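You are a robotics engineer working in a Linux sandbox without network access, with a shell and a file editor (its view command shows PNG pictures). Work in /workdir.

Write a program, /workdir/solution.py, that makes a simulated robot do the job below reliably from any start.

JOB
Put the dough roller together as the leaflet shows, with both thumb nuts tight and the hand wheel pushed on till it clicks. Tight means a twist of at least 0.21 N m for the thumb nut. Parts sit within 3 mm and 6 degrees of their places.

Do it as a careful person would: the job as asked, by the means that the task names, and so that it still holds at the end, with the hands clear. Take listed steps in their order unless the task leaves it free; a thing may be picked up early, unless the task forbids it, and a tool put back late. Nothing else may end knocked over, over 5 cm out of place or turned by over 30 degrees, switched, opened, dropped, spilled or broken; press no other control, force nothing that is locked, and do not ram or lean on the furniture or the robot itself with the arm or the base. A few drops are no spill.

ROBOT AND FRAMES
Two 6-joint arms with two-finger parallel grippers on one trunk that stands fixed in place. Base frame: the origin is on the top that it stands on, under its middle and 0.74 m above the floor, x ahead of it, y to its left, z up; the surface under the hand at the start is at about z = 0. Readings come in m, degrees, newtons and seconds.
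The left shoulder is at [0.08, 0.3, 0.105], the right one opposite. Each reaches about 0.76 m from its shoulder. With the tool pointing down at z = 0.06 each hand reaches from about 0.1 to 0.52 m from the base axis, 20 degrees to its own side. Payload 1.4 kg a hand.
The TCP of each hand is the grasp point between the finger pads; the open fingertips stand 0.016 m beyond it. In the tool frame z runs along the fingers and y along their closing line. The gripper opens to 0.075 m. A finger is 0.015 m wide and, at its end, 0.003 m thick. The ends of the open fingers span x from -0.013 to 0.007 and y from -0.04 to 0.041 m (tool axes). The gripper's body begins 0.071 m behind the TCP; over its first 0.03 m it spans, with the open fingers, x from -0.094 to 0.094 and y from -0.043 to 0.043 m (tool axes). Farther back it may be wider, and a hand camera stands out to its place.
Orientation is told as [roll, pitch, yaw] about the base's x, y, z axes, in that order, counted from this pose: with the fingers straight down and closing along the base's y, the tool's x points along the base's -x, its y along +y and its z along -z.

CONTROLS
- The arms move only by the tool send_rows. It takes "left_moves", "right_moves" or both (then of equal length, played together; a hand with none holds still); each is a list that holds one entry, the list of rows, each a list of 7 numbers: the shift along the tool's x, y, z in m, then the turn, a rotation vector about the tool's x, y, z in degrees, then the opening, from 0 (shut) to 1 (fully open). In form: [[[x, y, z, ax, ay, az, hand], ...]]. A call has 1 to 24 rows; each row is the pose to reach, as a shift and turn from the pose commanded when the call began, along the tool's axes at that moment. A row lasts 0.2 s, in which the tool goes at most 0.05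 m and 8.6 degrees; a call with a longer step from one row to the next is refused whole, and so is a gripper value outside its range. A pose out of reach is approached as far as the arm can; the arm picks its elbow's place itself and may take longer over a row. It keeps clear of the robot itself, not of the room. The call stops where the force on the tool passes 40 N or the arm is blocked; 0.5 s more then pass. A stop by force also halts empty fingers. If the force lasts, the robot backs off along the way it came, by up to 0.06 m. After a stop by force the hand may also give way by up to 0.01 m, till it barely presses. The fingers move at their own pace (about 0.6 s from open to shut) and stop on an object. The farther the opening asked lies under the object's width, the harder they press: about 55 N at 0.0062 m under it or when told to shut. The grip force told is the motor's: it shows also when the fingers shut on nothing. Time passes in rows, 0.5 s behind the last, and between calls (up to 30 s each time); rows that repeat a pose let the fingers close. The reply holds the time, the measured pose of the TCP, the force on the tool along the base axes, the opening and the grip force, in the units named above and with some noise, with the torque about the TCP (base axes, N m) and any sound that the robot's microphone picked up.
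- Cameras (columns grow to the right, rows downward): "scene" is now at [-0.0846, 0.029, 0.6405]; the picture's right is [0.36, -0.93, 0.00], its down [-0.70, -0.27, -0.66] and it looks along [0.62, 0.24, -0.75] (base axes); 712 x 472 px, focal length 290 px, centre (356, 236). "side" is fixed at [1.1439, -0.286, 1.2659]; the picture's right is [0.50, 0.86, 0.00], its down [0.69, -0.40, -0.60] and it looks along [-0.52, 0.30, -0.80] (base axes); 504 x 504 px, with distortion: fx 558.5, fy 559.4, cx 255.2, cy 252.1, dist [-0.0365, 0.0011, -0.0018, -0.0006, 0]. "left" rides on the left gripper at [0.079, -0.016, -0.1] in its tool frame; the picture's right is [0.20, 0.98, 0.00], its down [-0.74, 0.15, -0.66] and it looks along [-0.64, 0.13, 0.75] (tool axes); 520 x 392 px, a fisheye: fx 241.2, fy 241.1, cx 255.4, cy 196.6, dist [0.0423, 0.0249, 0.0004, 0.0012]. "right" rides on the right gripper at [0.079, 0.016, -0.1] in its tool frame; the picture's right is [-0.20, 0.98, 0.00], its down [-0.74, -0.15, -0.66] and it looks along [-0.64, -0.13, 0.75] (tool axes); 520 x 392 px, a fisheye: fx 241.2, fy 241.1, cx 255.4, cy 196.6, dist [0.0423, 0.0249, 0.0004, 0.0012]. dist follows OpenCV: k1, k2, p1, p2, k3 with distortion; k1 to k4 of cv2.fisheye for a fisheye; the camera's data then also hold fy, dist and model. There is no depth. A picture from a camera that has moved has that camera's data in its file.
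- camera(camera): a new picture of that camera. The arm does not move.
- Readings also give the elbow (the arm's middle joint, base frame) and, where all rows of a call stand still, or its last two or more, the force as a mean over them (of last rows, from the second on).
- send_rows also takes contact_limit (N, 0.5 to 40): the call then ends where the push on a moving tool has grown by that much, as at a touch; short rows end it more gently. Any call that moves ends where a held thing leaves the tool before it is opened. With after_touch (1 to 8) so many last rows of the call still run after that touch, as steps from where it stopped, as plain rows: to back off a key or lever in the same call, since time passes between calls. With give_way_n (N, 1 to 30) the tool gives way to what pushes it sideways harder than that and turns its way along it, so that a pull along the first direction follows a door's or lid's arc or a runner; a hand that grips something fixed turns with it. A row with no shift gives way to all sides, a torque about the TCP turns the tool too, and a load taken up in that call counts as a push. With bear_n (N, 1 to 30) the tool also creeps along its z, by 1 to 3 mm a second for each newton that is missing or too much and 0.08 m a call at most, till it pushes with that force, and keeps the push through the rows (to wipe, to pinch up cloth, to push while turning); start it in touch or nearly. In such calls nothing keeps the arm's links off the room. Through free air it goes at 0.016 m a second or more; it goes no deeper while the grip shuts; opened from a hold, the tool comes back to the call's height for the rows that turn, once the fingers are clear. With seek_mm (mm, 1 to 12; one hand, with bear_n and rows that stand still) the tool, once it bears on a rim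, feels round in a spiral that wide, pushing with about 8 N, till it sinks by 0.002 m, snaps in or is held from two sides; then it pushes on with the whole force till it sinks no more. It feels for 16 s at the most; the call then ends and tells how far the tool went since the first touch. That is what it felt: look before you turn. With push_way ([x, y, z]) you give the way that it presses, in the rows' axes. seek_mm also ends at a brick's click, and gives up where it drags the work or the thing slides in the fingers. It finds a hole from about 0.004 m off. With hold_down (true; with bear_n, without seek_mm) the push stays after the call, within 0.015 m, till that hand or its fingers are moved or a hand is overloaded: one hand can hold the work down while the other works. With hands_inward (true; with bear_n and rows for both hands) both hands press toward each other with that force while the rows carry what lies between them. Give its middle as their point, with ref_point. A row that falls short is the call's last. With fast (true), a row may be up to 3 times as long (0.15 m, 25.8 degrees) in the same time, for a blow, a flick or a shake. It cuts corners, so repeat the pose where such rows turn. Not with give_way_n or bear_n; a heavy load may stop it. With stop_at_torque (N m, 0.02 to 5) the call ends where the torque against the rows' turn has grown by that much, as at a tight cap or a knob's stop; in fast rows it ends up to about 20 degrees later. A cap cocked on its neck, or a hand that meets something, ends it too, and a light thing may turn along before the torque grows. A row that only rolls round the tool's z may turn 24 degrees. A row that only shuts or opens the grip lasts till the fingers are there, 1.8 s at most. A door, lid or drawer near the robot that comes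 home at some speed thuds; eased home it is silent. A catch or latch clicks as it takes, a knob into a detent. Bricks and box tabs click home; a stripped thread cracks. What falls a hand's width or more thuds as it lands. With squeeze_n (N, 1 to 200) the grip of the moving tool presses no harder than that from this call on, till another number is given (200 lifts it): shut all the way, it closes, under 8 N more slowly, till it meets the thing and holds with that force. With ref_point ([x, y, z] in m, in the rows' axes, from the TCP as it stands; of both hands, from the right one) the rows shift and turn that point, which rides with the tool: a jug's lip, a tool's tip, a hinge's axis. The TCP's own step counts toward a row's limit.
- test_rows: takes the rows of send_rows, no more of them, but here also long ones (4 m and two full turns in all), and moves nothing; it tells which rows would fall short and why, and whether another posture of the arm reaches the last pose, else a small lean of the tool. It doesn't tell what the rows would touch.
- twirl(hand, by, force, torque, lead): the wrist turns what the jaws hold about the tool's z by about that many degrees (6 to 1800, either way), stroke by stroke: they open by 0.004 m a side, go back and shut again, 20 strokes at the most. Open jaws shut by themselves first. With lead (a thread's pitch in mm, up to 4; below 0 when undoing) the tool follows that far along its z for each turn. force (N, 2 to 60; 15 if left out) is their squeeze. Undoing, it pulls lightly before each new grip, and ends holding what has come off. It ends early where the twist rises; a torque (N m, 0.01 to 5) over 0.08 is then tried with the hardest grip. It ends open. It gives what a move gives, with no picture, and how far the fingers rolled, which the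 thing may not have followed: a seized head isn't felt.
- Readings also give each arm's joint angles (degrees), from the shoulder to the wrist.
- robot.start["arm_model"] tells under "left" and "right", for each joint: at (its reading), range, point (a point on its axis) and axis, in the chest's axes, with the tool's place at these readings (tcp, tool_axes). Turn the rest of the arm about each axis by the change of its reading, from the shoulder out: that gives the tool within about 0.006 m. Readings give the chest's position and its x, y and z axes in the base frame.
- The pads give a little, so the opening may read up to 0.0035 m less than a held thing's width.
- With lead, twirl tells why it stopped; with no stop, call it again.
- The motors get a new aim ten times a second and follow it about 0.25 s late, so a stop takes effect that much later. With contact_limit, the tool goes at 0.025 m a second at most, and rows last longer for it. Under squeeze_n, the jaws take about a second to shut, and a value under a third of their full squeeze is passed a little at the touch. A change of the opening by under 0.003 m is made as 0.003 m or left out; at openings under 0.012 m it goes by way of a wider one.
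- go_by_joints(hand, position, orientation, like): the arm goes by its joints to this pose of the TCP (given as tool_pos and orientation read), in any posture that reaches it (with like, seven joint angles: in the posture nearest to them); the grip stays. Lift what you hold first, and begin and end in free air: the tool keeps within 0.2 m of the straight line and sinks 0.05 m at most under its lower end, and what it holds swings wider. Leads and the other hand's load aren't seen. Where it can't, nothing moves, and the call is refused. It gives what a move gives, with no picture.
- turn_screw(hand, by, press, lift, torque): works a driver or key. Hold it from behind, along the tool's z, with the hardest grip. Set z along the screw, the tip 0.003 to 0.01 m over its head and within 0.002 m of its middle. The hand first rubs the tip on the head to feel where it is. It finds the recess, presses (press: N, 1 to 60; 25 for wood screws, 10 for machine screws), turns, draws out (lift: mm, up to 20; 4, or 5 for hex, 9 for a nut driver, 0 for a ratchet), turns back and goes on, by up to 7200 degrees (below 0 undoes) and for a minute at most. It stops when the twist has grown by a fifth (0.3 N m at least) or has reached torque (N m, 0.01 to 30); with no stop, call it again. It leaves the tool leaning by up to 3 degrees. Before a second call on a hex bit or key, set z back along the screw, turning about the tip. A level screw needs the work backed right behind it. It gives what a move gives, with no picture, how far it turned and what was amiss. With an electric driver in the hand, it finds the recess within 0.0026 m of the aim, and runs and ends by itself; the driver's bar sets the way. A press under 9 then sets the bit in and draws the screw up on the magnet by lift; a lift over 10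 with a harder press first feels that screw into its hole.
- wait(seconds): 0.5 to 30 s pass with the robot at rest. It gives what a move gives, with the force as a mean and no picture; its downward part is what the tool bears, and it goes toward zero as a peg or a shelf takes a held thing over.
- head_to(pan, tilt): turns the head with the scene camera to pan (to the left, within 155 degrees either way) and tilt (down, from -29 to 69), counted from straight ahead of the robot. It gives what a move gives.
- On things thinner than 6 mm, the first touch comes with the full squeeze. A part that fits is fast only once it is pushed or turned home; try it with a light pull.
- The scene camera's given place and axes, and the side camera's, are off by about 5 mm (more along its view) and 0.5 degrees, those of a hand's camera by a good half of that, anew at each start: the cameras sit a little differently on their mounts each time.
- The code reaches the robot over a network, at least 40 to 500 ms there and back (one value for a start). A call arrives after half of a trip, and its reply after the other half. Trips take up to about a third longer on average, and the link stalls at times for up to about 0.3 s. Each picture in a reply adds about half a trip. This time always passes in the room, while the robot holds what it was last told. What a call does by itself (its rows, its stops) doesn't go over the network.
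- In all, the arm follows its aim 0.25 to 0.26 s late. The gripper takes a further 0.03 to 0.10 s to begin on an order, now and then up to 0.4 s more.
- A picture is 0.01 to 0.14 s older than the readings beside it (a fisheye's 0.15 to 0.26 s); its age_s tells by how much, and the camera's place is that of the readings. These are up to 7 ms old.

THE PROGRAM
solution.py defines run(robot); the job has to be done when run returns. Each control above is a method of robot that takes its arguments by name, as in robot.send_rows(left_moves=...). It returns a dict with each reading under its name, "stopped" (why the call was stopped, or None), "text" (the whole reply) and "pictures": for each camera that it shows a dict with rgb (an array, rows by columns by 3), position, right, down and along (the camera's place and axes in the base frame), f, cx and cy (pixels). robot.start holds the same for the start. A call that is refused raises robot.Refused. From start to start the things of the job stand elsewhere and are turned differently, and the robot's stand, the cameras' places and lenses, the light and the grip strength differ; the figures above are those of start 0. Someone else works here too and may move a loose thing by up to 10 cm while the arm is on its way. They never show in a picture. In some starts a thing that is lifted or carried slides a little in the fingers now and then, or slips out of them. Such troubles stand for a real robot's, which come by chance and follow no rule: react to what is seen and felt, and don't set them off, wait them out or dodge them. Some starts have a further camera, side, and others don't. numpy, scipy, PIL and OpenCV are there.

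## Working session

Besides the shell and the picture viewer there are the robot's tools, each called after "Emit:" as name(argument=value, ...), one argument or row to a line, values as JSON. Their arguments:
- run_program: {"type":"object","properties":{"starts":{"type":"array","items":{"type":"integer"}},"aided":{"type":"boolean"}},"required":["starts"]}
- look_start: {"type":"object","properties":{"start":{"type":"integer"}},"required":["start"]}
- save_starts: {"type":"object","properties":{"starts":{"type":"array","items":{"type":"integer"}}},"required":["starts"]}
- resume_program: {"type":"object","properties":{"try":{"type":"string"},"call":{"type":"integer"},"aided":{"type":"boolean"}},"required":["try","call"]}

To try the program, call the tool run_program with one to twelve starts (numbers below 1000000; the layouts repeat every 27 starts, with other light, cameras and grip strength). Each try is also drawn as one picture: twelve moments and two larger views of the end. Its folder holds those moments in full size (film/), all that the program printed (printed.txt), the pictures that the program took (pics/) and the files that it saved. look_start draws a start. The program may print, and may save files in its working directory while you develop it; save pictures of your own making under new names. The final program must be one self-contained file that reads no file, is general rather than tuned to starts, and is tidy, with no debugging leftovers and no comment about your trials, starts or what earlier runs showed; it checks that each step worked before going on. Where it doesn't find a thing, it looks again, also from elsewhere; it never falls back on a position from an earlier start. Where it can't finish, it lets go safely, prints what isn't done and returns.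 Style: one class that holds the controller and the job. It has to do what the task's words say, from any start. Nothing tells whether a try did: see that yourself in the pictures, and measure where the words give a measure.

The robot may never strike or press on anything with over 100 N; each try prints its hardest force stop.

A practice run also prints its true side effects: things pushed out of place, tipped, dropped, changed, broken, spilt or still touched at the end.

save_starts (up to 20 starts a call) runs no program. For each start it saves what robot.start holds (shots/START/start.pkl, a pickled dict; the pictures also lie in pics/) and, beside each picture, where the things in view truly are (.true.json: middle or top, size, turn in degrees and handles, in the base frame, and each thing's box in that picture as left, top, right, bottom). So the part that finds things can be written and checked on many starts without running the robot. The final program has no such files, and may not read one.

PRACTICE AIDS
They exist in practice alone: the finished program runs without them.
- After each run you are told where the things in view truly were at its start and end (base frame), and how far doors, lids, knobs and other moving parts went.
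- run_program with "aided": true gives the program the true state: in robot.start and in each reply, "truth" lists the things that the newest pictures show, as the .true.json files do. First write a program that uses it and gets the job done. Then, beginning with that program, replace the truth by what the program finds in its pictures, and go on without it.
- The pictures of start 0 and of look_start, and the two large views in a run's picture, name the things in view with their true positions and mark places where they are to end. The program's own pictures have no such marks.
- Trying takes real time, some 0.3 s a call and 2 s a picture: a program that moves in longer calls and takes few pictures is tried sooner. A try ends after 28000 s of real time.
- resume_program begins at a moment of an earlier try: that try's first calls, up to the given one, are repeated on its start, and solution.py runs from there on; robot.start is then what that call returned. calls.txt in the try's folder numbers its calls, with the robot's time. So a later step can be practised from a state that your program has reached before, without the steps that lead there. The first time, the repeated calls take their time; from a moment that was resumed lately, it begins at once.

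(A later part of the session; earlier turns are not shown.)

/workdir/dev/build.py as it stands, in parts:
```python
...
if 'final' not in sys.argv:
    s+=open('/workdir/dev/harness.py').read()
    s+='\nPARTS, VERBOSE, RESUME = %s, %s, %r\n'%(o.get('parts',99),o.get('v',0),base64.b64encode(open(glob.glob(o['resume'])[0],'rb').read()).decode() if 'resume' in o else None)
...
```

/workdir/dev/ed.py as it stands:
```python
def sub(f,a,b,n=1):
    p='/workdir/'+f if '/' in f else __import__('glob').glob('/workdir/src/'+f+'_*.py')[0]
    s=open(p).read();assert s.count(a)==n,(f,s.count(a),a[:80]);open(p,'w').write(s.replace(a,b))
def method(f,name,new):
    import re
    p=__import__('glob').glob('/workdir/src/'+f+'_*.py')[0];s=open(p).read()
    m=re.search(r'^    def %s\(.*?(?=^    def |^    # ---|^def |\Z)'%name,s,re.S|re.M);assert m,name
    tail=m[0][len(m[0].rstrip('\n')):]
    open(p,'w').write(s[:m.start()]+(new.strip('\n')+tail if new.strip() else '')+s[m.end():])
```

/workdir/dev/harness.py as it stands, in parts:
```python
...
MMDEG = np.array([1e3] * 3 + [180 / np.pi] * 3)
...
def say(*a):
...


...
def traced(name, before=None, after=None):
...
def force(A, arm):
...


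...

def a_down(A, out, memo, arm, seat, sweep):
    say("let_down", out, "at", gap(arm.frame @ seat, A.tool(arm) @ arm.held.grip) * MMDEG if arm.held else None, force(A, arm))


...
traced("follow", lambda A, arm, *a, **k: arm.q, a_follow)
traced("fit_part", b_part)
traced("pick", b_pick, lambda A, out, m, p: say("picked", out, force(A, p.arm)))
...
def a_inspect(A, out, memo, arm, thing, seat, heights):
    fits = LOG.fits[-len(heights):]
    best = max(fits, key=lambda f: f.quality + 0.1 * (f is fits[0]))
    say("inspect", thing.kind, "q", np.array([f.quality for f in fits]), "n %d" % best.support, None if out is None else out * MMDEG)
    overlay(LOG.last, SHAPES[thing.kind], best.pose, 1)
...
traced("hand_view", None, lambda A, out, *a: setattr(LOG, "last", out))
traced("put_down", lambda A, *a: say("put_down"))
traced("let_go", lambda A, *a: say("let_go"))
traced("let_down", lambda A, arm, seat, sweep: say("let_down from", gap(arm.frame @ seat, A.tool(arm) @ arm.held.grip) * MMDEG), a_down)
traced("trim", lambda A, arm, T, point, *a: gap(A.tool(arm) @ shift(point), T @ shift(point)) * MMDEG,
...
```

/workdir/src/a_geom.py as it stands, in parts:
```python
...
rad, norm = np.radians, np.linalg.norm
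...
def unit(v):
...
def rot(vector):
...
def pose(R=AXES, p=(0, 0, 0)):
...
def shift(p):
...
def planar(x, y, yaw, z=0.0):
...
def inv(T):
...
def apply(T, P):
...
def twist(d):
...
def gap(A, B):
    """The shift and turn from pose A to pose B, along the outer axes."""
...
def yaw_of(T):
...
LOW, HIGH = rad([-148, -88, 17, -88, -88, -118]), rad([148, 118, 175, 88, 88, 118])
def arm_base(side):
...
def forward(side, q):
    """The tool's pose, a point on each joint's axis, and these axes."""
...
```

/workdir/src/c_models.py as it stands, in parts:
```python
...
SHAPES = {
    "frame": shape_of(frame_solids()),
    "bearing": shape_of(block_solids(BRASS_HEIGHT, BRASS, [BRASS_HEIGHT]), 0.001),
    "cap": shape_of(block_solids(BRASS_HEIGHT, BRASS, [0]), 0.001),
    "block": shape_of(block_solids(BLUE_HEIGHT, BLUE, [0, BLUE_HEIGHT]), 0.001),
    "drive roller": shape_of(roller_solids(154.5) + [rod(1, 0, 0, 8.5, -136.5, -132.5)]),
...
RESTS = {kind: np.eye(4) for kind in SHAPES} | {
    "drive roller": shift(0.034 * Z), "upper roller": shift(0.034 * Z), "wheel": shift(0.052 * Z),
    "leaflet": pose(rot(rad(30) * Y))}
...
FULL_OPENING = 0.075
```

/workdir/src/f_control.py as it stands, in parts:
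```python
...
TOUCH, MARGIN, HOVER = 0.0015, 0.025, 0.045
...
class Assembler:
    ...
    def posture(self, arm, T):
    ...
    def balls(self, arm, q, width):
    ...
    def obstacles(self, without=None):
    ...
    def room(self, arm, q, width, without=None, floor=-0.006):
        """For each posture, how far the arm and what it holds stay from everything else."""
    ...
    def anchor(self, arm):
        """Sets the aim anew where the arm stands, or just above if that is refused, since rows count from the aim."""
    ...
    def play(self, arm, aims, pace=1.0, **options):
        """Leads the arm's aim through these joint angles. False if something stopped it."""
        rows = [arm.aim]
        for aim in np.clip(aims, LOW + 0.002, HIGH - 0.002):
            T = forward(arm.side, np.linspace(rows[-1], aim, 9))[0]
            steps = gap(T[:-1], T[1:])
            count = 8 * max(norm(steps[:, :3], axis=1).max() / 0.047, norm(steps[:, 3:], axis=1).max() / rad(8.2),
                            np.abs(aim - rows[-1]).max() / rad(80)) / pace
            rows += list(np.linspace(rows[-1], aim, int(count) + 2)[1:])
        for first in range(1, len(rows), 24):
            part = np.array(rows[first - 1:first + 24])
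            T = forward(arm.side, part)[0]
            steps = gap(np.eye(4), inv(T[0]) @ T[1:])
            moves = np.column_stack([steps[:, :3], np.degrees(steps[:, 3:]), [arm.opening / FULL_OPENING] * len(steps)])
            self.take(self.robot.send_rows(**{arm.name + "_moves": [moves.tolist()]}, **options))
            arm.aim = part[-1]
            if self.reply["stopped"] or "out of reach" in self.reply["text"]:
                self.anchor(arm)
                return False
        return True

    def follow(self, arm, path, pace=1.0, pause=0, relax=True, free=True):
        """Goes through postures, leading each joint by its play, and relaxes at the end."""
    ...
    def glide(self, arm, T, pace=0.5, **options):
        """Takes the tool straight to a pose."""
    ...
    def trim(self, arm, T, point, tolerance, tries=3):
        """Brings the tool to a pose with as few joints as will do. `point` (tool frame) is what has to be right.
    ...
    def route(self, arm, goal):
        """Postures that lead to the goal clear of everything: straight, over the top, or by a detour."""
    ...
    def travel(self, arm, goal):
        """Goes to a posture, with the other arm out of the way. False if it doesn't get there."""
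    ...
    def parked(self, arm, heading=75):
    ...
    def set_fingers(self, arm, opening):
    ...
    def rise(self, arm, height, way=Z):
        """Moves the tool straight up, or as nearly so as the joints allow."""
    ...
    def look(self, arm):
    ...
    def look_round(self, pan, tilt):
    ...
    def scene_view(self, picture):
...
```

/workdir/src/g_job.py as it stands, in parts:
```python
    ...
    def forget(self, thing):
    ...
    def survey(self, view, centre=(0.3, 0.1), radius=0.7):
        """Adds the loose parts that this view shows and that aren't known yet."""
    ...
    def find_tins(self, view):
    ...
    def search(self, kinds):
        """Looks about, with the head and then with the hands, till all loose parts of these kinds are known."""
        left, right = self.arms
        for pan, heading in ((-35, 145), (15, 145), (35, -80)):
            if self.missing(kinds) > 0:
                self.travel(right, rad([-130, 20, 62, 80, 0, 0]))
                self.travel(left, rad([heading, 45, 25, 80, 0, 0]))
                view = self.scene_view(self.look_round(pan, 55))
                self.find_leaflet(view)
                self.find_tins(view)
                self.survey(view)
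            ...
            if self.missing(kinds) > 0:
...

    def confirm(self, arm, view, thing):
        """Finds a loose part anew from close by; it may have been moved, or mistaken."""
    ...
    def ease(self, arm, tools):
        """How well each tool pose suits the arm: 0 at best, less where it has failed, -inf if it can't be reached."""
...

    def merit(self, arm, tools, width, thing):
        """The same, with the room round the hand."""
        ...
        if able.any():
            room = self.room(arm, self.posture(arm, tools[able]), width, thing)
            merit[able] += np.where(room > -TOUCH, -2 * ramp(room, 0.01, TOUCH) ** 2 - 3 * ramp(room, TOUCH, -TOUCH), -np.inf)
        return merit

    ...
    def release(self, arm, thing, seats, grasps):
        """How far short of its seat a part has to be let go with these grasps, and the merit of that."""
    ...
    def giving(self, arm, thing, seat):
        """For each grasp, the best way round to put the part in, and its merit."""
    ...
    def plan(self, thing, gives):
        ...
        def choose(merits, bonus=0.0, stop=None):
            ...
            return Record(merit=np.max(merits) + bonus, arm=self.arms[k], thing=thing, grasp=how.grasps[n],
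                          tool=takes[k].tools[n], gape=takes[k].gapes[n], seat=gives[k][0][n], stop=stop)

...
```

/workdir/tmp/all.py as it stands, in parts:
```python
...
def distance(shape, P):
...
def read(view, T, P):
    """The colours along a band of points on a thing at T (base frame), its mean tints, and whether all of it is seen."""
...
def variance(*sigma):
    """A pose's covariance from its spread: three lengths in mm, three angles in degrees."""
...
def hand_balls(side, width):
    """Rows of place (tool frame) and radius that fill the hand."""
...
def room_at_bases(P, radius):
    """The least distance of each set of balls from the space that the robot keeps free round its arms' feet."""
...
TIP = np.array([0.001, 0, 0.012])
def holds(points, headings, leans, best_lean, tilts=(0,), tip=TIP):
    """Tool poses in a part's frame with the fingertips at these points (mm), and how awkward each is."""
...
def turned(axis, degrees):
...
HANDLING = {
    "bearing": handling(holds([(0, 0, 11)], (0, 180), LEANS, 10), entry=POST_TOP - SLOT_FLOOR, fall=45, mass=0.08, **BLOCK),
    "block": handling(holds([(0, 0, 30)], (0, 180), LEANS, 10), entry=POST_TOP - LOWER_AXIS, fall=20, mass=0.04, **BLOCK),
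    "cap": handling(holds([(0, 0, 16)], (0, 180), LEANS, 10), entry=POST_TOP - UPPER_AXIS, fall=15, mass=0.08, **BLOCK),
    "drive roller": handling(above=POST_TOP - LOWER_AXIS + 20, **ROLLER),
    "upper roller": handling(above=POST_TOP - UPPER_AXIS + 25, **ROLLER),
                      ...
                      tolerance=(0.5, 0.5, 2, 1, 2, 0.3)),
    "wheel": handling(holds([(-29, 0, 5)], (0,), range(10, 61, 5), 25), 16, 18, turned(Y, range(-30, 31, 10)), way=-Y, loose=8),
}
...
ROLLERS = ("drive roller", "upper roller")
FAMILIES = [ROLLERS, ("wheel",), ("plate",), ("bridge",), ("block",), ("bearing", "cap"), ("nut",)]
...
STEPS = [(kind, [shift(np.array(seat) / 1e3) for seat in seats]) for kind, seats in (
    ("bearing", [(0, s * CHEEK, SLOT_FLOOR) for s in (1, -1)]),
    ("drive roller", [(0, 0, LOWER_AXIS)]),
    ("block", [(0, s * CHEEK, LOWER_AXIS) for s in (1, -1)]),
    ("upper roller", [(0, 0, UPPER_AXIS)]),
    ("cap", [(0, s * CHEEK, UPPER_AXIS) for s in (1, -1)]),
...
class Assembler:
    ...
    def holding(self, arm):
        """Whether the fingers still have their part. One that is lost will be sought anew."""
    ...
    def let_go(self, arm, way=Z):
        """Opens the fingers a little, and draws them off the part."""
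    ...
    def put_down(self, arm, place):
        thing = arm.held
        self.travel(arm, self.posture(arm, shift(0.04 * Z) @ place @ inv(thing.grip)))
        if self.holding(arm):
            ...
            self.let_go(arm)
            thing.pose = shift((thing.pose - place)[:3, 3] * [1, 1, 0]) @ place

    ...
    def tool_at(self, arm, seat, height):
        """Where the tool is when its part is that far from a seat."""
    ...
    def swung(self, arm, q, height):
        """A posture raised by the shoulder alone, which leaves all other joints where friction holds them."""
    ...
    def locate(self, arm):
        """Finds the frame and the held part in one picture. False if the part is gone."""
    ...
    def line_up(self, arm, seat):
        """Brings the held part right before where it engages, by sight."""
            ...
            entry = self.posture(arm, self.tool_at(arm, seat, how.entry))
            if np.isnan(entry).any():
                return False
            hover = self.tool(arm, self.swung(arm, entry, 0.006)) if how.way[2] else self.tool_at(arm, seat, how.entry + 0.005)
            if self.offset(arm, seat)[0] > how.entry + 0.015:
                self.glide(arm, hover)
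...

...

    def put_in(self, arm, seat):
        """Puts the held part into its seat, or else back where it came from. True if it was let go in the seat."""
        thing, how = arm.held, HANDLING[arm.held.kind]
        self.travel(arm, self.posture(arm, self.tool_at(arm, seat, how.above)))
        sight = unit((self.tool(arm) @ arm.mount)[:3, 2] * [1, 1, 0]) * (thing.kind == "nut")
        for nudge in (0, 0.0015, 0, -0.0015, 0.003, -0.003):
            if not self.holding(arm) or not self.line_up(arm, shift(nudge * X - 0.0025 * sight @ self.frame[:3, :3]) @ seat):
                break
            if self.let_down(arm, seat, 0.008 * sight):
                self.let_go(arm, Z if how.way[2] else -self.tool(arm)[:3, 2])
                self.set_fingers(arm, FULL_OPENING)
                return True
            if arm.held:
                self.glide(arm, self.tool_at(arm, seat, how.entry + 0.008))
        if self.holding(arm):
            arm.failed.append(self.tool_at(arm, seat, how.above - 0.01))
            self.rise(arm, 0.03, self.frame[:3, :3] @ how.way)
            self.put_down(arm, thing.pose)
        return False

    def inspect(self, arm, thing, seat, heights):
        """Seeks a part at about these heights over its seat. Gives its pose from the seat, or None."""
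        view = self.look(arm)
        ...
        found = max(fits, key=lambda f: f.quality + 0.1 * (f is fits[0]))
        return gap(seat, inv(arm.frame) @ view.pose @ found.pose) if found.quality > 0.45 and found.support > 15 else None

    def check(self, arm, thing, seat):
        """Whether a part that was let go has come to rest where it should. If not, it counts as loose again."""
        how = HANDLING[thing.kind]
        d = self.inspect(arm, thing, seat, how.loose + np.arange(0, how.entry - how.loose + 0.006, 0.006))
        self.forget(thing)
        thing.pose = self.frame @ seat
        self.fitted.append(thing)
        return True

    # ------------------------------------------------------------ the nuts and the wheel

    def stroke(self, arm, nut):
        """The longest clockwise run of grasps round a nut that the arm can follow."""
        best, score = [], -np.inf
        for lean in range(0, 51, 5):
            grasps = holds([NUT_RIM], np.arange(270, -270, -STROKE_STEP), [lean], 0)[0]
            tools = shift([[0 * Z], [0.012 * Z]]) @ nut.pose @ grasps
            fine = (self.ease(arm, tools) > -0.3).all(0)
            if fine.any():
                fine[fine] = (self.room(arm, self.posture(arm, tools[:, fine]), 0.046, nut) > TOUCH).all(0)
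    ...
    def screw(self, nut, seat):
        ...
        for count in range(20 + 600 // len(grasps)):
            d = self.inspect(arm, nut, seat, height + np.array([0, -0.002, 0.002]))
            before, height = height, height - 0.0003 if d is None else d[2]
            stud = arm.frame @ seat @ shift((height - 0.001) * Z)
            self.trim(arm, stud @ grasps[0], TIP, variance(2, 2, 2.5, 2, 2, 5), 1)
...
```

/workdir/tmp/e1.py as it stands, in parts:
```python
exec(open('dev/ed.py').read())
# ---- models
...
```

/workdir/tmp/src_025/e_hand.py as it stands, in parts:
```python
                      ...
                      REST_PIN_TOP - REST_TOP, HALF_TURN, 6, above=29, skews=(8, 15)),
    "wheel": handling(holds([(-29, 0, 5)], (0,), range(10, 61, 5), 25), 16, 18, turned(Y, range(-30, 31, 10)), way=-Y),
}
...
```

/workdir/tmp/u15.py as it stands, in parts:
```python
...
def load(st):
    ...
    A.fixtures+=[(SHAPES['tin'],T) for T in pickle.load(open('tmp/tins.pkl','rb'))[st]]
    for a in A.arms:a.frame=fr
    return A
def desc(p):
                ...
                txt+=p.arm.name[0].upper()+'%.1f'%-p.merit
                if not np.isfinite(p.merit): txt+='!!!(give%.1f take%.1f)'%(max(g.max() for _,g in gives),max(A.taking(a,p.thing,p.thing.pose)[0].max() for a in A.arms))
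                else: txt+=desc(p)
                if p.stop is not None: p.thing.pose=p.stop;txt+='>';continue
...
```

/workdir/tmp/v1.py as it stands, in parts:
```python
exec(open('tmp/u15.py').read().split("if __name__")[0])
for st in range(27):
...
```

```bash
cd /workdir; cat > tmp/e2.py <<'E'
exec(open('dev/ed.py').read())
sub('e',', way=-Y, loose=8)',', way=-Y)')
method('h','pick','''
    def approach(self, arm, thing, tool):
        """Looks at a loose part once more from close by, and brings the tool to this pose in the part's frame."""
        kind, expected = thing.kind, thing.pose
        if not self.travel(arm, self.posture(arm, shift(HOVER * Z) @ expected @ tool)):
            return False
        view = self.look(arm)
        confirmed = self.confirm(arm, view, thing)
        self.survey(view, expected[:3, 3], 0.2)
        target = thing.pose @ tool
        if not confirmed:
            self.mistaken.append((kind, expected[:3, 3]))
        if not confirmed or thing.kind != kind or not np.isfinite(self.merit(arm, target[None], arm.opening, thing, 0.002)[0]):
            return False
        for height, slack in ((0.02, 8), (0, 2)):
            if self.glide(arm, shift(height * Z) @ target):
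                self.trim(arm, shift(height * Z) @ target, TIP, variance(2.5, 2.5, slack, 1.5, 1.5, 2), 2)
        if norm(apply(self.tool(arm), TIP) - apply(target, TIP)) < 0.007:
            return True
        self.rise(arm, HOVER)
        return False

    def pick(self, plan):
        """Takes a part. False if it isn't in the hand afterwards."""
        arm, thing, expected = plan.arm, plan.thing, plan.thing.pose
        arm.opening = plan.gape
        if self.approach(arm, thing, plan.tool):
            self.set_fingers(arm, 0)
            thing.grip = inv(plan.grasp @ twist(gap(np.eye(4), inv(thing.pose @ plan.tool) @ self.tool(arm)) * [1, 0, 1, 0, 1, 0]))
            arm.held = thing
            if not self.holding(arm):
                self.set_fingers(arm, plan.gape)
            self.rise(arm, HOVER)
        if not self.holding(arm):
            arm.failed.append(expected @ plan.tool)
            self.survey(self.look(arm), expected[:3, 3], 0.2)
        return arm.held is not None

    def pull_round(self, thing):
        """Hooks the shut fingers behind one end of a long part that no grasp reaches, and pulls that end closer."""
        ways = []
        for arm, end, heading, lean in product(self.arms, (1, -1), (-30, 0, 30), range(10, 60, 10)):
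            side = np.sign(apply(inv(thing.pose), arm_base(arm.side)))
            point = [-side[0] * (HANDLING[thing.kind].width * 500 + 20), side[1] * end * 65, 5]
            tool = holds([point], [90 + 90 * side[0] + heading], [lean], 0)[0][0]
            tools = shift([HOVER * Z, 0 * Z, 0.085 * side[0] * X]) @ tool
            merit = self.merit(arm, thing.pose @ tools, 0.012, thing).min() + 2 * end - abs(heading) / 60 - lean / 50
            ways.append((merit, arm, tools))
        merit, arm, tools = max(ways, key=lambda way: way[0])
        if not np.isfinite(merit):
            return False
        arm.opening = 0.012
        if self.approach(arm, thing, tools[1]):
            self.glide(arm, thing.pose @ tools[2], 0.2, free=False)
            self.rise(arm, 0.1)
            self.forget(thing)
            self.set_fingers(arm, FULL_OPENING)
            self.survey(self.look(arm), thing.pose[:3, 3], 0.2)
        arm.failed.append(thing.pose @ tools[1])
        return True
''')
sub('g','''    def merit(self, arm, tools, width, thing):''','''    def merit(self, arm, tools, width, thing, grace=0.0):''')
sub('g','tools[able]), width, thing)\n','tools[able]), width, thing) + grace\n')
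sub('h','''            thing.pose = shift((thing.pose - place)''','''            thing.pose = thing.home = shift((thing.pose - place)''')
sub('h','shift(0.04 * Z) @ place @ inv(thing.grip)','shift(0.03 * Z) @ place @ inv(thing.grip)')
method('h','offset','''
    def offset(self, kind, seat, T):
        """How far a part at T (in the frame) is from a seat along its way in, and beside that way, at its worse end."""
        how = HANDLING[kind]
        d = apply(T, how.ends) - apply(seat, how.ends)
        return (d @ how.way).max(), norm(np.cross(d, how.way), axis=1).max()

    def held_offset(self, arm, seat):
        return self.offset(arm.held.kind, seat, inv(arm.frame) @ self.tool(arm) @ arm.held.grip)
''')
sub('h','''            if np.isnan(entry).any():
''','''            if not (np.abs(entry - np.clip(entry, LOW, HIGH)) < rad(1)).all():
''')
sub('h','if self.offset(arm, seat)[0] > how.entry + 0.015','if self.held_offset(arm, seat)[0] > how.entry + 0.017')
method('h','let_down','''
    def wiggle(self, arm, seat, height):
        """Moves the held part round in a growing spiral, turning it to and fro, while it is pushed toward this height."""
        how, grip = HANDLING[arm.held.kind], arm.held.grip
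        angle = np.linspace(0, 8 * np.pi, 41)[:, None]
        size = np.minimum(0.3 + angle / 28, (8 * np.pi - angle) / 3)
        round_about = 0.0065 * size * (np.cos(angle) * X + np.sin(angle) * np.cross(how.way, X))
        parts = shift(round_about + height * how.way) @ seat @ pose(rot(rad(1.5) * size * np.sin(0.62 * angle) * Z))
        path = self.posture(arm, arm.frame @ parts @ inv(grip))
        self.follow(arm, np.where(np.isnan(path), arm.q, path), free=False)

    def work_in(self, arm, seat, depth):
        """Whether the held part has come this near to its seat. If it hasn't, it is wiggled."""
        for wiggled in (False, True):
            if not self.locate(arm):
                return False
            height, beside = self.held_offset(arm, seat)
            if wiggled or height < depth and beside < 0.004:
                return height < depth and beside < 0.004
            self.wiggle(arm, seat, min(height, HANDLING[arm.held.kind].entry) - 0.009)

    def let_down(self, arm, seat):
        """Moves the held part in with a light push. False if it doesn't go in."""
        how = HANDLING[arm.held.kind]
        depth = how.entry - 0.014 - self.held_offset(arm, seat)[0]
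        if how.way[2]:
            self.follow(arm, [self.swung(arm, arm.q, depth)], 0.15, free=False)
        else:
            self.glide(arm, shift(depth * arm.frame[:3, :3] @ how.way) @ self.tool(arm), 0.15, free=False)
        if not self.work_in(arm, seat, how.entry - 0.0035):
            return False
        fall = how.loose + self.release(arm, arm.held, seat[None], inv(arm.held.grip)[None])[0][0]
        if how.loose or self.held_offset(arm, seat)[0] < fall + 0.002:
            return True
        self.glide(arm, self.tool_at(arm, seat, fall if fall else -0.005), 0.2, free=False)
        return self.work_in(arm, seat, 1.3 * fall + 0.005)
''')
method('h','put_in','''
    def put_in(self, arm, seat):
        """Puts the held part into its seat, or else back where it came from. True if it was let go in the seat."""
        thing, how = arm.held, HANDLING[arm.held.kind]
        self.travel(arm, self.posture(arm, self.tool_at(arm, seat, how.above)))
        for across, along in ((0, 0), (-1.5, 0), (1.5, 0), (0, 2), (0, -2)):
            nudge = shift((across * X + along * np.cross(how.way, X)) / 1e3)
            if not self.holding(arm) or not self.line_up(arm, nudge @ seat):
                break
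            if self.let_down(arm, seat):
                self.let_go(arm, Z if how.way[2] else -self.tool(arm)[:3, 2])
                self.set_fingers(arm, FULL_OPENING)
                return True
            if arm.held:
                self.glide(arm, self.tool_at(arm, seat, how.entry + 0.008))
        if self.holding(arm):
            arm.failed.append(self.tool_at(arm, seat, how.above - 0.01))
            self.rise(arm, 0.03, self.frame[:3, :3] @ how.way)
            self.put_down(arm, thing.home)
        return False
''')
sub('h','''Gives its pose from the seat, or None."""''','''Gives its pose in the frame, or None."""''')
sub('h','''return gap(seat, inv(arm.frame) @ view.pose @ found.pose) if''','''return inv(arm.frame) @ view.pose @ found.pose if''')
method('h','check','''
    def check(self, arm, thing, seat):
        """Whether a part that was let go has come to rest where it should. If not, it counts as loose again."""
        how = HANDLING[thing.kind]
        for again in (False, True):
            if again:
                self.rise(arm, 0.03, unit(Z - self.tool(arm)[:3, 2]))
            T = self.inspect(arm, thing, seat, np.arange(how.loose, how.entry + 0.006, 0.006))
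            if T is not None and max(self.offset(thing.kind, seat, T) - np.array([how.loose, 0])) < 0.004:
                self.forget(thing)
                thing.pose = self.frame @ seat
                self.fitted.append(thing)
                return True
        if T is None:
            self.forget(thing)
        else:
            thing.pose = self.frame @ T
        return False
''')
sub('h','''            d = self.inspect(arm, nut, seat, height + np.array([0, -0.002, 0.002]))
            before, height = height, height - 0.0003 if d is None else d[2]
''','''            T = self.inspect(arm, nut, seat, height + np.array([0, -0.002, 0.002]))
            before, height = height, height - 0.0003 if T is None else (T - seat)[2, 3]
''')
method('h','fit_part','''
    def candidates(self, kind):
        """The loose parts of a kind. If a search finds none, look-alikes that were only seen from afar will do."""
        family = next(f for f in FAMILIES if kind in f)
        for _ in range(2):
            if all(t.kind != kind for t in self.things):
                self.search([kind])
                self.mistaken = []
            for thing in self.things:
                if thing.kind in family and family != ROLLERS and not thing.sure and all(t.kind != kind for t in self.things):
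                    thing.kind = kind
        if all(t.kind != kind for t in self.things):
            raise RuntimeError(f"no {kind} was found")
        return [t for t in self.things if t.kind == kind]

    def fit_part(self, kind, seat):
        """Gets a part of this kind into a seat, trying anew after whatever goes amiss."""
        for _ in range(12):
            things = self.candidates(kind)
            gives = [self.giving(arm, things[0], seat) for arm in self.arms]
            plan = max((self.plan(thing, gives) for thing in things), key=lambda plan: plan.merit)
            if kind in ("plate", "bridge") and plan.reach < -2.5 and self.pull_round(plan.thing):
                continue
            if not np.isfinite(plan.merit):
                raise RuntimeError(f"the {kind} can't be reached")
            if not self.pick(plan):
                continue
            if plan.stop is not None:
                self.put_down(plan.arm, plan.stop)
            elif self.put_in(plan.arm, plan.seat) and self.check(plan.arm, plan.thing, plan.seat):
                for arm in self.arms:
                    arm.failed = []
                return plan.thing
        raise RuntimeError(f"the {kind} couldn't be put in")
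''')
sub('g','''gape=takes[k].gapes[n], seat=''','''gape=takes[k].gapes[n], reach=takes[k].merit[n], seat=''')
sub('h','''            self.anchor(arm)
        self.find_tins(self.scene_view(self.look_round(-45, 50)))
''','''            self.anchor(arm)
            self.follow(arm, self.route(arm, self.parked(arm, np.degrees(arm.q[0]) * arm.side)), pause=1)
''')
sub('g','''                self.travel(right, rad([-130, 20, 62, 80, 0, 0]))
                self.travel(left, rad([heading, 45, 25, 80, 0, 0]))
''','''                self.travel(right, rad([-130, 20, 62, 80, 0, 0]))
                self.travel(left, rad([heading, 45, 25, 80, 0, 0]))
''')
# ---- harness
H='dev/harness.py'
sub(H,'def a_down(A, out, memo, arm, seat, sweep):','def a_down(A, out, memo, arm, seat):')
sub(H,'lambda A, arm, seat, sweep: say','lambda A, arm, seat: say')
sub(H,'None if out is None else out * MMDEG)','None if out is None else gap(seat, out) * MMDEG)')
sub(H,'''traced("put_down",''','''traced("wiggle", lambda A, arm, seat, h: say("wiggle from", gap(arm.frame @ seat, A.tool(arm) @ arm.held.grip) * MMDEG, force(A, arm)))
traced("check", None, lambda A, out, m, *a: say("check", out))
traced("pull_round", lambda A, t: say("pull_round", t.pose[:2, 3] * 1e3), lambda A, out, m, *a: say("pulled", out))
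traced("travel", None, lambda A, out, m, arm, goal: out or say("TRAVEL FAILED", np.degrees(goal), np.degrees(arm.q)))
traced("put_down",''')
sub('tmp/u15.py','p.thing.pose)[0].max()','p.thing.pose).merit.max()')
sub('tmp/u15.py',"    for a in A.arms:a.frame=fr","    for t in th: t.pose=planar(*t.pose[:2,3],yaw_of(t.pose))@RESTS[t.kind]\n    for a in A.arms:a.frame=fr")
sub('tmp/u15.py',"else: txt+=desc(p)","else: txt+=desc(p)+('(r%.1f)'%p.reach if p.reach<-2 else '')")
E
python3 tmp/e2.py; (python3 tmp/u15.py 19 26 1 2 25 0 3 4 5 6 7 8 9 10 > tmp/o1.txt &  python3 tmp/u15.py 11 12 13 14 15 16 17 18 20 21 22 23 24 > tmp/o2.txt; wait); cat tmp/o1.txt tmp/o2.txt
```

```text
19 6s bea:L1.6 bea:L4.5k14(r-2.3)>L0.6 dri:L1.9y1 blo:R2.2>L0.6 blo:L2.2k19 upp:L0.9y3 cap:Linf!!!(give-3.3 take-inf) cap:?-0.5 bri:Linf!!!(give-1.6 take-inf) nut:L0.2 nut:R2.1>L0.0 pla:R2.9y-20 pla:R3.2>L1.6 whe:L4.0
26 5s bea:R2.1>L0.6 bea:Linf!!!(give-0.7 take-inf) dri:L0.2y-1 blo:L0.5 blo:R1.4 upp:L0.1y-3 cap:L3.1 cap:R0.7 bri:L1.7y-25 nut:L0.4 nut:R0.1 pla:R3.5>L1.9 pla:R3.5y45>L1.6 whe:R1.7
1 2s bea:L0.6 bea:R1.2 dri:L0.2y-1 blo:L0.5 blo:L1.5 upp:L0.1y-3 cap:L3.7 cap:L0.8 bri:L3.0y25 nut:L-0.0 nut:L0.0 pla:L2.6 pla:Linf!!!(give-1.6 take-inf) whe:R1.0
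2 4s bea:L0.6 bea:R1.9 dri:?-0.2 blo:L0.5 blo:R1.3 upp:?-0.1 cap:L2.5 cap:R1.6 bri:?-1.2 nut:L-0.0 nut:L0.1 pla:L2.6y-20 pla:R3.9y-45>L1.6 whe:L1.0
25 4s bea:R2.1>L0.6 bea:R1.8 dri:L0.2y-1 blo:L0.5 blo:R0.8 upp:L0.1y-2 cap:L3.7 cap:R0.7 bri:L2.3y-25 nut:L0.2 nut:L0.3 pla:L3.1y20 pla:L5.6y70>L1.6 whe:R1.0
0 4s bea:L0.6 bea:L0.7 dri:?-0.2 blo:R2.0>L0.5 blo:L1.8>L0.3 upp:?-0.1 cap:L2.6 cap:L0.5 bri:L4.6>L3.0y55 nut:L-0.0 nut:R1.5>L0.0 pla:L2.0 pla:L5.5k14y20>L1.6 whe:L1.0
3 2s bea:L0.6 bea:R1.6 dri:L0.2y-1 blo:L0.5 blo:L0.9 upp:L0.1y-2 cap:L2.8 cap:L0.5 bri:L2.0y25 nut:L-0.0 nut:L0.0 pla:L2.1 pla:R3.3y-20>L1.6 whe:R1.4
4 3s bea:L0.6 bea:L0.8 dri:L0.2y-1 blo:L0.5 blo:R0.8 upp:L0.1y-2 cap:L3.0 cap:L0.7 bri:L0.6y-25 nut:L0.1 nut:R1.7>L0.0 pla:L2.1 pla:L3.1y45 whe:R1.0
5 2s bea:L0.6 bea:R1.6 dri:?-0.2 blo:L0.8 blo:R1.2 upp:?-0.1 cap:L2.5 cap:L0.5 bri:?-1.2 nut:L0.0 nut:L0.1 pla:L1.6 pla:L2.2 whe:L1.0
6 3s bea:L0.6 bea:R1.6 dri:L0.2y-1 blo:R2.0>L0.5 blo:R0.5 upp:L0.1y-3 cap:L3.6 cap:R0.7 bri:L2.4y25 nut:L0.3 nut:R0.4 pla:L4.5y20 pla:R3.6 whe:?-1.0
7 4s bea:L0.7 bea:L0.8 dri:L0.2y-1 blo:L0.8 blo:R0.5 upp:L0.1y-2 cap:L3.7 cap:R0.6 bri:L2.9>L1.3y25 nut:L0.0 nut:R0.1 pla:L10.3 pla:R5.5k14>L1.7 whe:R1.0
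8 3s bea:L0.7 bea:R0.8 dri:L0.2y-1 blo:L0.5 blo:R2.0>R0.5 upp:L0.2 cap:L4.1 cap:R0.6 bri:L2.2y-25 nut:L0.0 nut:R0.1 pla:Linf!!!(give-inf take-0.0) pla:R3.4 whe:R1.0
9 6s bea:L0.6 bea:R2.1k14 dri:L0.4y-2 blo:R2.0>L0.5 blo:R0.7 upp:?-0.1 cap:R4.2>L2.6 cap:R0.8 bri:L1.5 nut:R1.5>L-0.0 nut:R1.5>L0.0 pla:L3.1y-45 pla:R3.6>L1.6 whe:R1.0
10 2s bea:L0.6 bea:L3.2k29(r-2.2) dri:L0.4y-2 blo:L0.5 blo:R0.6 upp:L0.2y-2 cap:L3.0 cap:L0.7 bri:L1.6 nut:L0.9 nut:?-0.1 pla:L2.5y20 pla:R3.2>L1.6 whe:R1.0
11 4s bea:L1.0 bea:R2.2>L0.7 dri:?-0.2 blo:L0.5 blo:R1.7 upp:?-0.0 cap:L2.5 cap:L0.5 bri:?-1.0 nut:L0.0 nut:L1.8>L0.0 pla:L1.7 pla:L3.9y-20>L1.6 whe:L1.0
12 4s bea:L0.6 bea:L0.7 dri:?-0.2 blo:R2.0>L0.5 blo:R1.4 upp:?-0.1 cap:R4.1>L2.6 cap:L1.4 bri:?-0.6 nut:L-0.0 nut:L0.0 pla:L1.7 pla:R3.6y-20>L1.6 whe:L1.0
13 5s bea:L0.7 bea:R0.8 dri:L0.2 blo:L0.6 blo:R0.5 upp:L0.3 cap:L3.0 cap:R2.1>L0.6 bri:L3.8>R2.2 nut:L0.4 nut:R0.1 pla:R8.6y20 pla:R5.1k15y-45>L1.6 whe:R1.0
14 2s bea:L0.6 bea:R1.7 dri:?-0.2 blo:L0.5 blo:L0.2 upp:?-0.1 cap:L2.5 cap:L0.5 bri:L1.7y25 nut:L-0.0 nut:L0.3 pla:L1.6 pla:L2.5 whe:L1.0
15 3s bea:L0.7 bea:L0.7 dri:L0.2 blo:L0.5 blo:R1.8>L0.3 upp:L0.2 cap:L3.0 cap:L0.5 bri:L5.1k14y-55 nut:L0.2 nut:L0.2 pla:Linf!!!(give-inf take-0.0) pla:R3.8y-20>L1.6 whe:R1.7
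16 5s bea:R2.2>L0.7 bea:?-0.8 dri:L0.2y-1 blo:L0.5 blo:R0.5 upp:L0.1y-2 cap:L3.7 cap:R2.1>L0.6 bri:L2.8>L1.2y25 nut:R1.5>L0.0 nut:R0.1 pla:L5.7y20 pla:R3.7>L1.6 whe:R1.0
17 4s bea:R2.2>L0.7 bea:?-0.7 dri:L0.5y-2 blo:L1.9k14 blo:R0.4 upp:L0.1y-3 cap:L2.9 cap:R2.1>R0.6 bri:L1.9y25 nut:L0.0 nut:R0.1 pla:R5.8>L4.2y-20 pla:R4.5k7y-20>L1.7 whe:R1.0
18 3s bea:L0.8 bea:R0.9 dri:L0.2y-1 blo:L0.5 blo:R0.6 upp:L0.1y-2 cap:L4.0 cap:R0.8 bri:L2.2y25 nut:L0.0 nut:R1.4 pla:L3.6y20 pla:R4.1y-45>L1.6 whe:R1.0
20 3s bea:L0.7 bea:R0.8 dri:L0.2y-1 blo:L0.5 blo:R0.5 upp:L0.2 cap:L3.1 cap:R2.2>R0.6 bri:L3.4>L1.8y25 nut:L0.0 nut:R0.3 pla:R5.1y-20 pla:R2.2 whe:R1.0
21 4s bea:L0.6 bea:L0.7 dri:L0.2y-1 blo:L0.5 blo:R1.9>L0.4 upp:L0.1y-3 cap:L2.6 cap:L0.5 bri:L0.7y-25 nut:L0.3 nut:R1.5>L0.0 pla:L2.9y20 pla:R3.6y-20>L1.6 whe:R1.0
22 4s bea:L0.6 bea:R0.8 dri:?-0.2 blo:L0.6 blo:R0.5 upp:?-0.1 cap:L3.3 cap:R1.9 bri:L1.6y25 nut:R1.5>L-0.0 nut:R0.1 pla:L2.3y-20 pla:R3.0 whe:R1.0
23 4s bea:L0.6 bea:L1.0 dri:L0.2y-1 blo:L0.6 blo:L2.4k29 upp:L0.2 cap:L2.6 cap:L0.5 bri:L4.9y-25 nut:L0.0 nut:R1.5>L0.0 pla:L3.0 pla:R3.4>L1.6 whe:L1.0
24 3s bea:L0.6 bea:L0.7 dri:?-0.2 blo:L0.5 blo:R1.8>L0.3 upp:?-0.1 cap:L2.6 cap:R2.0>L0.5 bri:L2.6k15y25 nut:L0.0 nut:L0.4 pla:L1.6 pla:R3.5y20>L1.6 whe:R1.0
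```

```bash
cd /workdir; cat > tmp/v4.py <<'E'
exec(open('tmp/u15.py').read().split("if __name__")[0])
def parts(A,arm,q,w,t):
    b=A.balls(arm,q,w);h=hand_balls(arm.side,w);T=forward(arm.side,q)[0]
    o={'floor':(b[:,2]-b[:,3]).min()+.006,'base':room_at_bases(apply(T,h[:,:3]),h[:,3])}
    for s,P in A.obstacles(t):
        k=[n for n in SHAPES if SHAPES[n] is s][0];d=distance(s,apply(inv(P),b[:,:3]))-b[:,3];o[k+(str((h[d.argmin(),:3]*1e3).round().astype(int)) if d.argmin()<len(h) else 'link')]=d.min()
    return {k:round(v*1e3) for k,v in o.items() if v<.008}
if __name__=='__main__':
 for st,kind,xy in ((26,'bearing',(.126,-.226)),(19,'cap',(.112,-.181)),(19,'bridge',None),(1,'plate',(.6,-.1))):
    A=load(st);t=min((t for t in A.things if t.kind==kind),key=lambda t:norm(t.pose[:2,3]-xy) if xy else 0);how=HANDLING[kind];R=[]
    print(st,kind,t.pose[:3,3],np.degrees(yaw_of(t.pose)))
    if kind!='bearing': A.things=[x for x in A.things if x is t or x.kind in ('nut','plate','wheel')]
    for arm in A.arms:
      for p in ([(0,0,11),(0,0,15),(10,0,15),(-10,0,15)] if kind in ('cap','bearing') else [(0,y,10) for y in (0,60,-60,85,-85)]):
        for sk,ti in product(range(-45,46,15),range(-30,31,10)):
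            g=holds([p],(0,180) if kind in ('cap','bearing') else (90,-90),range(-45,66,5),0)[0];tips=shift(apply(g,TIP[None])[:,0])
            T=t.pose@tips@pose(rot(rad(sk)*Z)@rot(rad(ti)*(X if kind in ('cap','bearing') else Y)))@inv(tips)@g;ok=np.isfinite(A.ease(arm,T))&np.isfinite(A.ease(arm,shift(.045*Z)@T))
            if not ok.any(): continue
            w=min(how.width+.016+.0004*abs(sk),.075);q=A.posture(arm,T[ok]);r=A.room(arm,q,w,t);k=r.argmax()
            R.append((min(r[k],.002)-np.hypot(sk,ti)*1e-5,round(r[k]*1e3),arm.name,p,sk,ti,np.flatnonzero(ok)[k]%23*5-45,arm,q[k],w))
    R.sort(key=lambda r:-r[0])
    for r in R[:7]: print('  ',r[1:7],parts(A,*r[7:],t))
E
python3 tmp/v4.py; cat > tmp/v5.py <<'E'
exec(open('tmp/v4.py').read().split("if __name__=='__main__':\n for")[0])
for st in (8,15,7,13,16):
    A=load(st);A.things=[t for t in A.things if t.kind=='wheel'];A.fitted=[Record(kind=k,pose=A.frame@s) for k,ss in STEPS[:7] for s in ss];R=[]
    print(st,A.frame[:2,3],np.degrees(yaw_of(A.frame)),(inv(A.frame)@A.fixtures[2][1])[:3,3])
    for arm in A.arms:
        for y,roll in product((0,20,-20,45,-45,70,-70,88,-88),(-15,-10,-5,0,5,10,15)):
            g=holds([(0,y,6)],(90,-90),range(-60,66,5),0)[0];T=A.frame@STEPS[7][1][0]@turned(Y,[roll])@g;T=shift([[.004*Z],[.02*Z]])@T;ok=np.isfinite(A.ease(arm,T)).all(0)
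            if not ok.any(): continue
            q=A.posture(arm,T[:,ok]);r=A.room(arm,q,.06).min(0);k=r.argmax();n=np.flatnonzero(ok)[k]
            R.append((min(r[k],.005)-abs(roll)*1e-4,round(r[k]*1e3),arm.name,y,roll,n//26,n%26*5-60,np.degrees(q[0,k]).round(),arm,q[0,k],.06))
    R.sort(key=lambda r:-r[0])
    for r in R[:5]+[r for r in R if r[4]==0][:2]: print('  ',r[1:8],parts(A,*r[8:],None))
E
python3 tmp/v5.py
```

```text
26 bearing [ 0.1279 -0.2277  0.    ] 76.40756121939526
   (3, 'right', (10, 0, 15), -45, -10, np.int64(-15)) {'base': 3, 'cap[-14 -32   4]': 3}
   (3, 'left', (10, 0, 15), -45, -20, np.int64(-30)) {'floor': 4, 'base': 3, 'cap[-14 -32   4]': 4}
   (3, 'right', (10, 0, 15), -45, -20, np.int64(-5)) {'floor': 6, 'base': 3}
   (2, 'right', (10, 0, 15), -45, -30, np.int64(0)) {'floor': 2, 'base': 3}
   (1, 'left', (10, 0, 15), -45, -30, np.int64(-5)) {'floor': 1, 'base': 2}
   (1, 'left', (10, 0, 15), -45, 0, np.int64(45)) {'base': 1, 'cap[ 4 33 -6]': 5}
   (1, 'left', (10, 0, 15), -45, -10, np.int64(-25)) {'base': 3, 'cap[-19 -32   0]': 1}
19 cap [ 0.1121 -0.1808  0.    ] -52.79573824282753
   (0, 'left', (-10, 0, 15), -45, 10, np.int64(45)) {'base': 1, 'mastlink': 0, 'wheel[ -5  42 -60]': 3}
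   (-1, 'right', (10, 0, 15), 45, 10, np.int64(-5)) {'base': -1, 'wheel[-67  42 -60]': 0}
   (-1, 'right', (10, 0, 15), 45, 20, np.int64(-20)) {'floor': 5, 'base': -1, 'nut[-50 -38 -33]': -1}
   (-1, 'right', (-10, 0, 15), -45, 20, np.int64(-15)) {'floor': 5, 'base': 2, 'mastlink': -1, 'wheel[-50 -38 -33]': 3}
   (-2, 'left', (-10, 0, 15), -45, 0, np.int64(45)) {'base': 1, 'wheel[ -5  42 -60]': -2}
   (-2, 'right', (10, 0, 15), 45, 0, np.int64(-25)) {'base': -1, 'wheel[-22  29 -86]': -2}
   (-4, 'left', (-10, 0, 15), -45, -10, np.int64(35)) {'base': -4, 'wheel[ -7  29 -86]': 0}
19 bridge [0.6714 0.5085 0.    ] 35.16600301775176
   (2, 'left', (0, 0, 10), 15, -20, np.int64(45)) {'floor': 2}
   (2, 'left', (0, 60, 10), 15, -20, np.int64(40)) {'floor': 2}
   (2, 'left', (0, 85, 10), 15, -20, np.int64(40)) {'floor': 2}
   (2, 'left', (0, 60, 10), 0, -30, np.int64(0)) {'floor': 2}
   (2, 'left', (0, 85, 10), 0, -30, np.int64(0)) {'floor': 2}
   (5, 'left', (0, 0, 10), 30, -10, np.int64(50)) {'floor': 5}
   (5, 'left', (0, 60, 10), 30, -10, np.int64(45)) {'floor': 5}
1 plate [ 0.6273 -0.0757  0.    ] 5.634614782323858
   (8, 'left', (0, 85, 10), 15, 0, np.int64(50)) {}
   (3, 'left', (0, 60, 10), 15, -10, np.int64(45)) {'floor': 3}
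   (3, 'left', (0, 85, 10), 15, -10, np.int64(45)) {'floor': 3}
   (3, 'right', (0, 0, 10), -15, -10, np.int64(45)) {'floor': 3}
   (3, 'right', (0, 60, 10), -15, -10, np.int64(50)) {'floor': 3}
   (3, 'right', (0, 85, 10), -15, -10, np.int64(50)) {'floor': 3}
   (5, 'left', (0, 85, 10), 30, 0, np.int64(45)) {'frame[  89  -18 -112]': 5}
8 [0.4502 0.0932] -7.157675690642225 [0.1443 0.1762 0.0064]
   (5, 'right', 0, 10, np.int64(0), np.int64(55), array([ 29.,  58.,  37.,  50.,  46., -33.])) {'upper roller[ -4  41 -46]': 5}
   (7, 'right', 0, 15, np.int64(0), np.int64(60), array([ 28.,  56.,  44.,  41.,  52., -27.])) {'upper roller[ -4  41 -46]': 7}
   (6, 'right', -20, 15, np.int64(0), np.int64(55), array([ 27.,  60.,  32.,  56.,  50., -34.])) {'bridge[ -7  29 -86]': 7, 'nut[ -7  29 -86]': 6}
   (1, 'right', -20, 5, np.int64(0), np.int64(50), array([ 29.,  54.,  41.,  52.,  40., -39.])) {'upper roller[ -4  41 -46]': 1, 'bridge[ -7  29 -86]': 5, 'nut[ -7  29 -86]': 1}
   (1, 'right', -20, 10, np.int64(0), np.int64(55), array([ 28.,  53.,  45.,  47.,  47., -35.])) {'upper roller[ -4  41 -46]': 5, 'bridge[ -7  29 -86]': 2, 'nut[ -7  29 -86]': 1}
   (-3, 'right', -20, 0, np.int64(0), np.int64(45), array([ 31.,  54.,  39.,  55.,  34., -42.])) {'upper roller[ -4  41 -46]': -3, 'bridge[ -5  42 -60]': 3, 'nut[ -7  29 -86]': 4}
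   (-3, 'left', -88, 0, np.int64(1), np.int64(45), array([-25.,  56.,  33.,  74., -42.,  66.])) {'upper roller[ -4 -41 -46]': -3, 'bridge[ -5 -42 -60]': 3, 'nut[-50 -38 -33]': 0}
15 [0.4604 0.2067] -3.1728500641035358 [0.1238 0.1874 0.006 ]
   (-3, 'left', -88, 0, np.int64(1), np.int64(45), array([-11.,  49.,  46.,  78., -44.,  79.])) {'upper roller[ -4 -41 -46]': -3, 'bridge[ -5 -42 -60]': 3, 'nut[-50 -38 -33]': 0}
   (-3, 'left', -70, 0, np.int64(1), np.int64(45), array([ -9.,  49.,  45.,  80., -45.,  82.])) {'upper roller[ -4 -41 -46]': -3, 'bridge[ -5 -42 -60]': 3}
   (-3, 'left', 88, -5, np.int64(1), np.int64(0), array([-7., 44., 50., 81.,  0., 87.])) {'upper roller[-21 -38 -33]': -2, 'bridge[-36 -42 -60]': -3, 'nut[ -5 -42 -60]': 7}
   (-3, 'left', 0, -5, np.int64(0), np.int64(0), array([ -6.,  44.,  50.,  81.,   0., -93.])) {'upper roller[ -1  38 -33]': -2, 'bridge[ -5  42 -60]': -3, 'nut[-82  42 -60]': 6}
   (-4, 'left', -45, -5, np.int64(1), np.int64(25), array([-13.,  44.,  49.,  77., -24.,  79.])) {'upper roller[ -4 -41 -46]': -3, 'bridge[-20 -42 -60]': -4, 'nut[  89  -18 -112]': -3}
   (-3, 'left', -88, 0, np.int64(1), np.int64(45), array([-11.,  49.,  46.,  78., -44.,  79.])) {'upper roller[ -4 -41 -46]': -3, 'bridge[ -5 -42 -60]': 3, 'nut[-50 -38 -33]': 0}
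   (-3, 'left', -70, 0, np.int64(1), np.int64(45), array([ -9.,  49.,  45.,  80., -45.,  82.])) {'upper roller[ -4 -41 -46]': -3, 'bridge[ -5 -42 -60]': 3}
7 [0.4432 0.0979] -6.8514357956401994 [0.1465 0.1978 0.0026]
   (5, 'right', 0, 10, np.int64(0), np.int64(55), array([ 30.,  56.,  40.,  48.,  46., -32.])) {'upper roller[ -4  41 -46]': 5}
   (7, 'right', 0, 15, np.int64(0), np.int64(60), array([ 28.,  55.,  47.,  39.,  51., -26.])) {'upper roller[ -4  41 -46]': 7}
   (6, 'right', -20, 15, np.int64(0), np.int64(55), array([ 28.,  58.,  37.,  54.,  49., -33.])) {'bridge[ -7  29 -86]': 7, 'nut[ -7  29 -86]': 6}
   (1, 'right', 0, 5, np.int64(0), np.int64(50), array([ 32.,  58.,  34.,  54.,  39., -36.])) {'upper roller[ -4  41 -46]': 1}
   (1, 'right', -20, 5, np.int64(0), np.int64(50), array([ 30.,  52.,  44.,  50.,  40., -38.])) {'upper roller[ -4  41 -46]': 1, 'bridge[ -7  29 -86]': 5, 'nut[ -7  29 -86]': 1}
   (-1, 'left', -70, 0, np.int64(1), np.int64(40), array([-24.,  54.,  36.,  77., -38.,  68.])) {'upper roller[ -4 -41 -46]': -1, 'bridge[ -5 -42 -60]': 3}
   (-3, 'right', -20, 0, np.int64(0), np.int64(45), array([ 32.,  52.,  42.,  54.,  33., -41.])) {'upper roller[ -4  41 -46]': -3, 'bridge[ -5  42 -60]': 3, 'nut[ -7  29 -86]': 4}
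13 [0.44   0.0831] -12.214914991313039 [0.1272 0.2239 0.0037]
   (5, 'right', -20, 5, np.int64(0), np.int64(40), array([ 31.,  55.,  34.,  63.,  31., -37.])) {'upper roller[ -1  38 -33]': 5}
   (7, 'right', 0, 10, np.int64(0), np.int64(50), array([ 30.,  51.,  47.,  48.,  40., -31.])) {'upper roller[ -4  41 -46]': 7}
   (8, 'right', -20, 10, np.int64(0), np.int64(45), array([ 29.,  54.,  40.,  59.,  38., -35.])) {}
   (12, 'right', 0, 15, np.int64(0), np.int64(50), array([ 29.,  57.,  36.,  56.,  43., -29.])) {}
   (11, 'right', -20, 15, np.int64(0), np.int64(50), array([ 27.,  52.,  45.,  53.,  44., -31.])) {}
   (-1, 'right', 0, 0, np.int64(0), np.int64(40), array([ 34.,  54.,  36.,  58.,  26., -36.])) {'frame[  89   18 -112]': 5, 'upper roller[ -4  41 -46]': -1, 'bridge[ -5  42 -60]': 3}
   (-1, 'right', -20, 0, np.int64(0), np.int64(40), array([ 32.,  48.,  47.,  54.,  27., -38.])) {'upper roller[ -4  41 -46]': -1, 'bridge[ -5  42 -60]': 3}
16 [0.4322 0.1078] -6.751104108806447 [0.1488 0.2159 0.0029]
   (6, 'right', -20, 10, np.int64(0), np.int64(50), array([ 31.,  57.,  36.,  56.,  42., -35.])) {'upper roller[ -4  41 -46]': 7, 'nut[ -7  29 -86]': 6}
   (5, 'right', 0, 10, np.int64(0), np.int64(55), array([ 32.,  54.,  45.,  44.,  45., -31.])) {'upper roller[ -4  41 -46]': 5}
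   (10, 'right', 0, 15, np.int64(0), np.int64(55), array([ 31.,  60.,  33.,  52.,  48., -29.])) {}
   (6, 'right', -20, 15, np.int64(0), np.int64(55), array([ 29.,  55.,  43.,  49.,  49., -31.])) {'bridge[ -7  29 -86]': 7, 'nut[ -7  29 -86]': 6}
   (3, 'left', -70, 5, np.int64(1), np.int64(45), array([-21.,  53.,  38.,  80., -44.,  70.])) {'upper roller[ -4 -41 -46]': 3}
   (1, 'left', -70, 0, np.int64(1), np.int64(35), array([-25.,  50.,  40.,  77., -33.,  68.])) {'upper roller[ -4 -41 -46]': 1, 'bridge[ -5 -42 -60]': 3, 'nut[-66 -41 -46]': 2}
   (1, 'left', 20, 0, np.int64(1), np.int64(35), array([-14.,  46.,  48.,  81., -35.,  81.])) {'upper roller[ -4 -41 -46]': 1, 'bridge[ -5 -42 -60]': 3}
```

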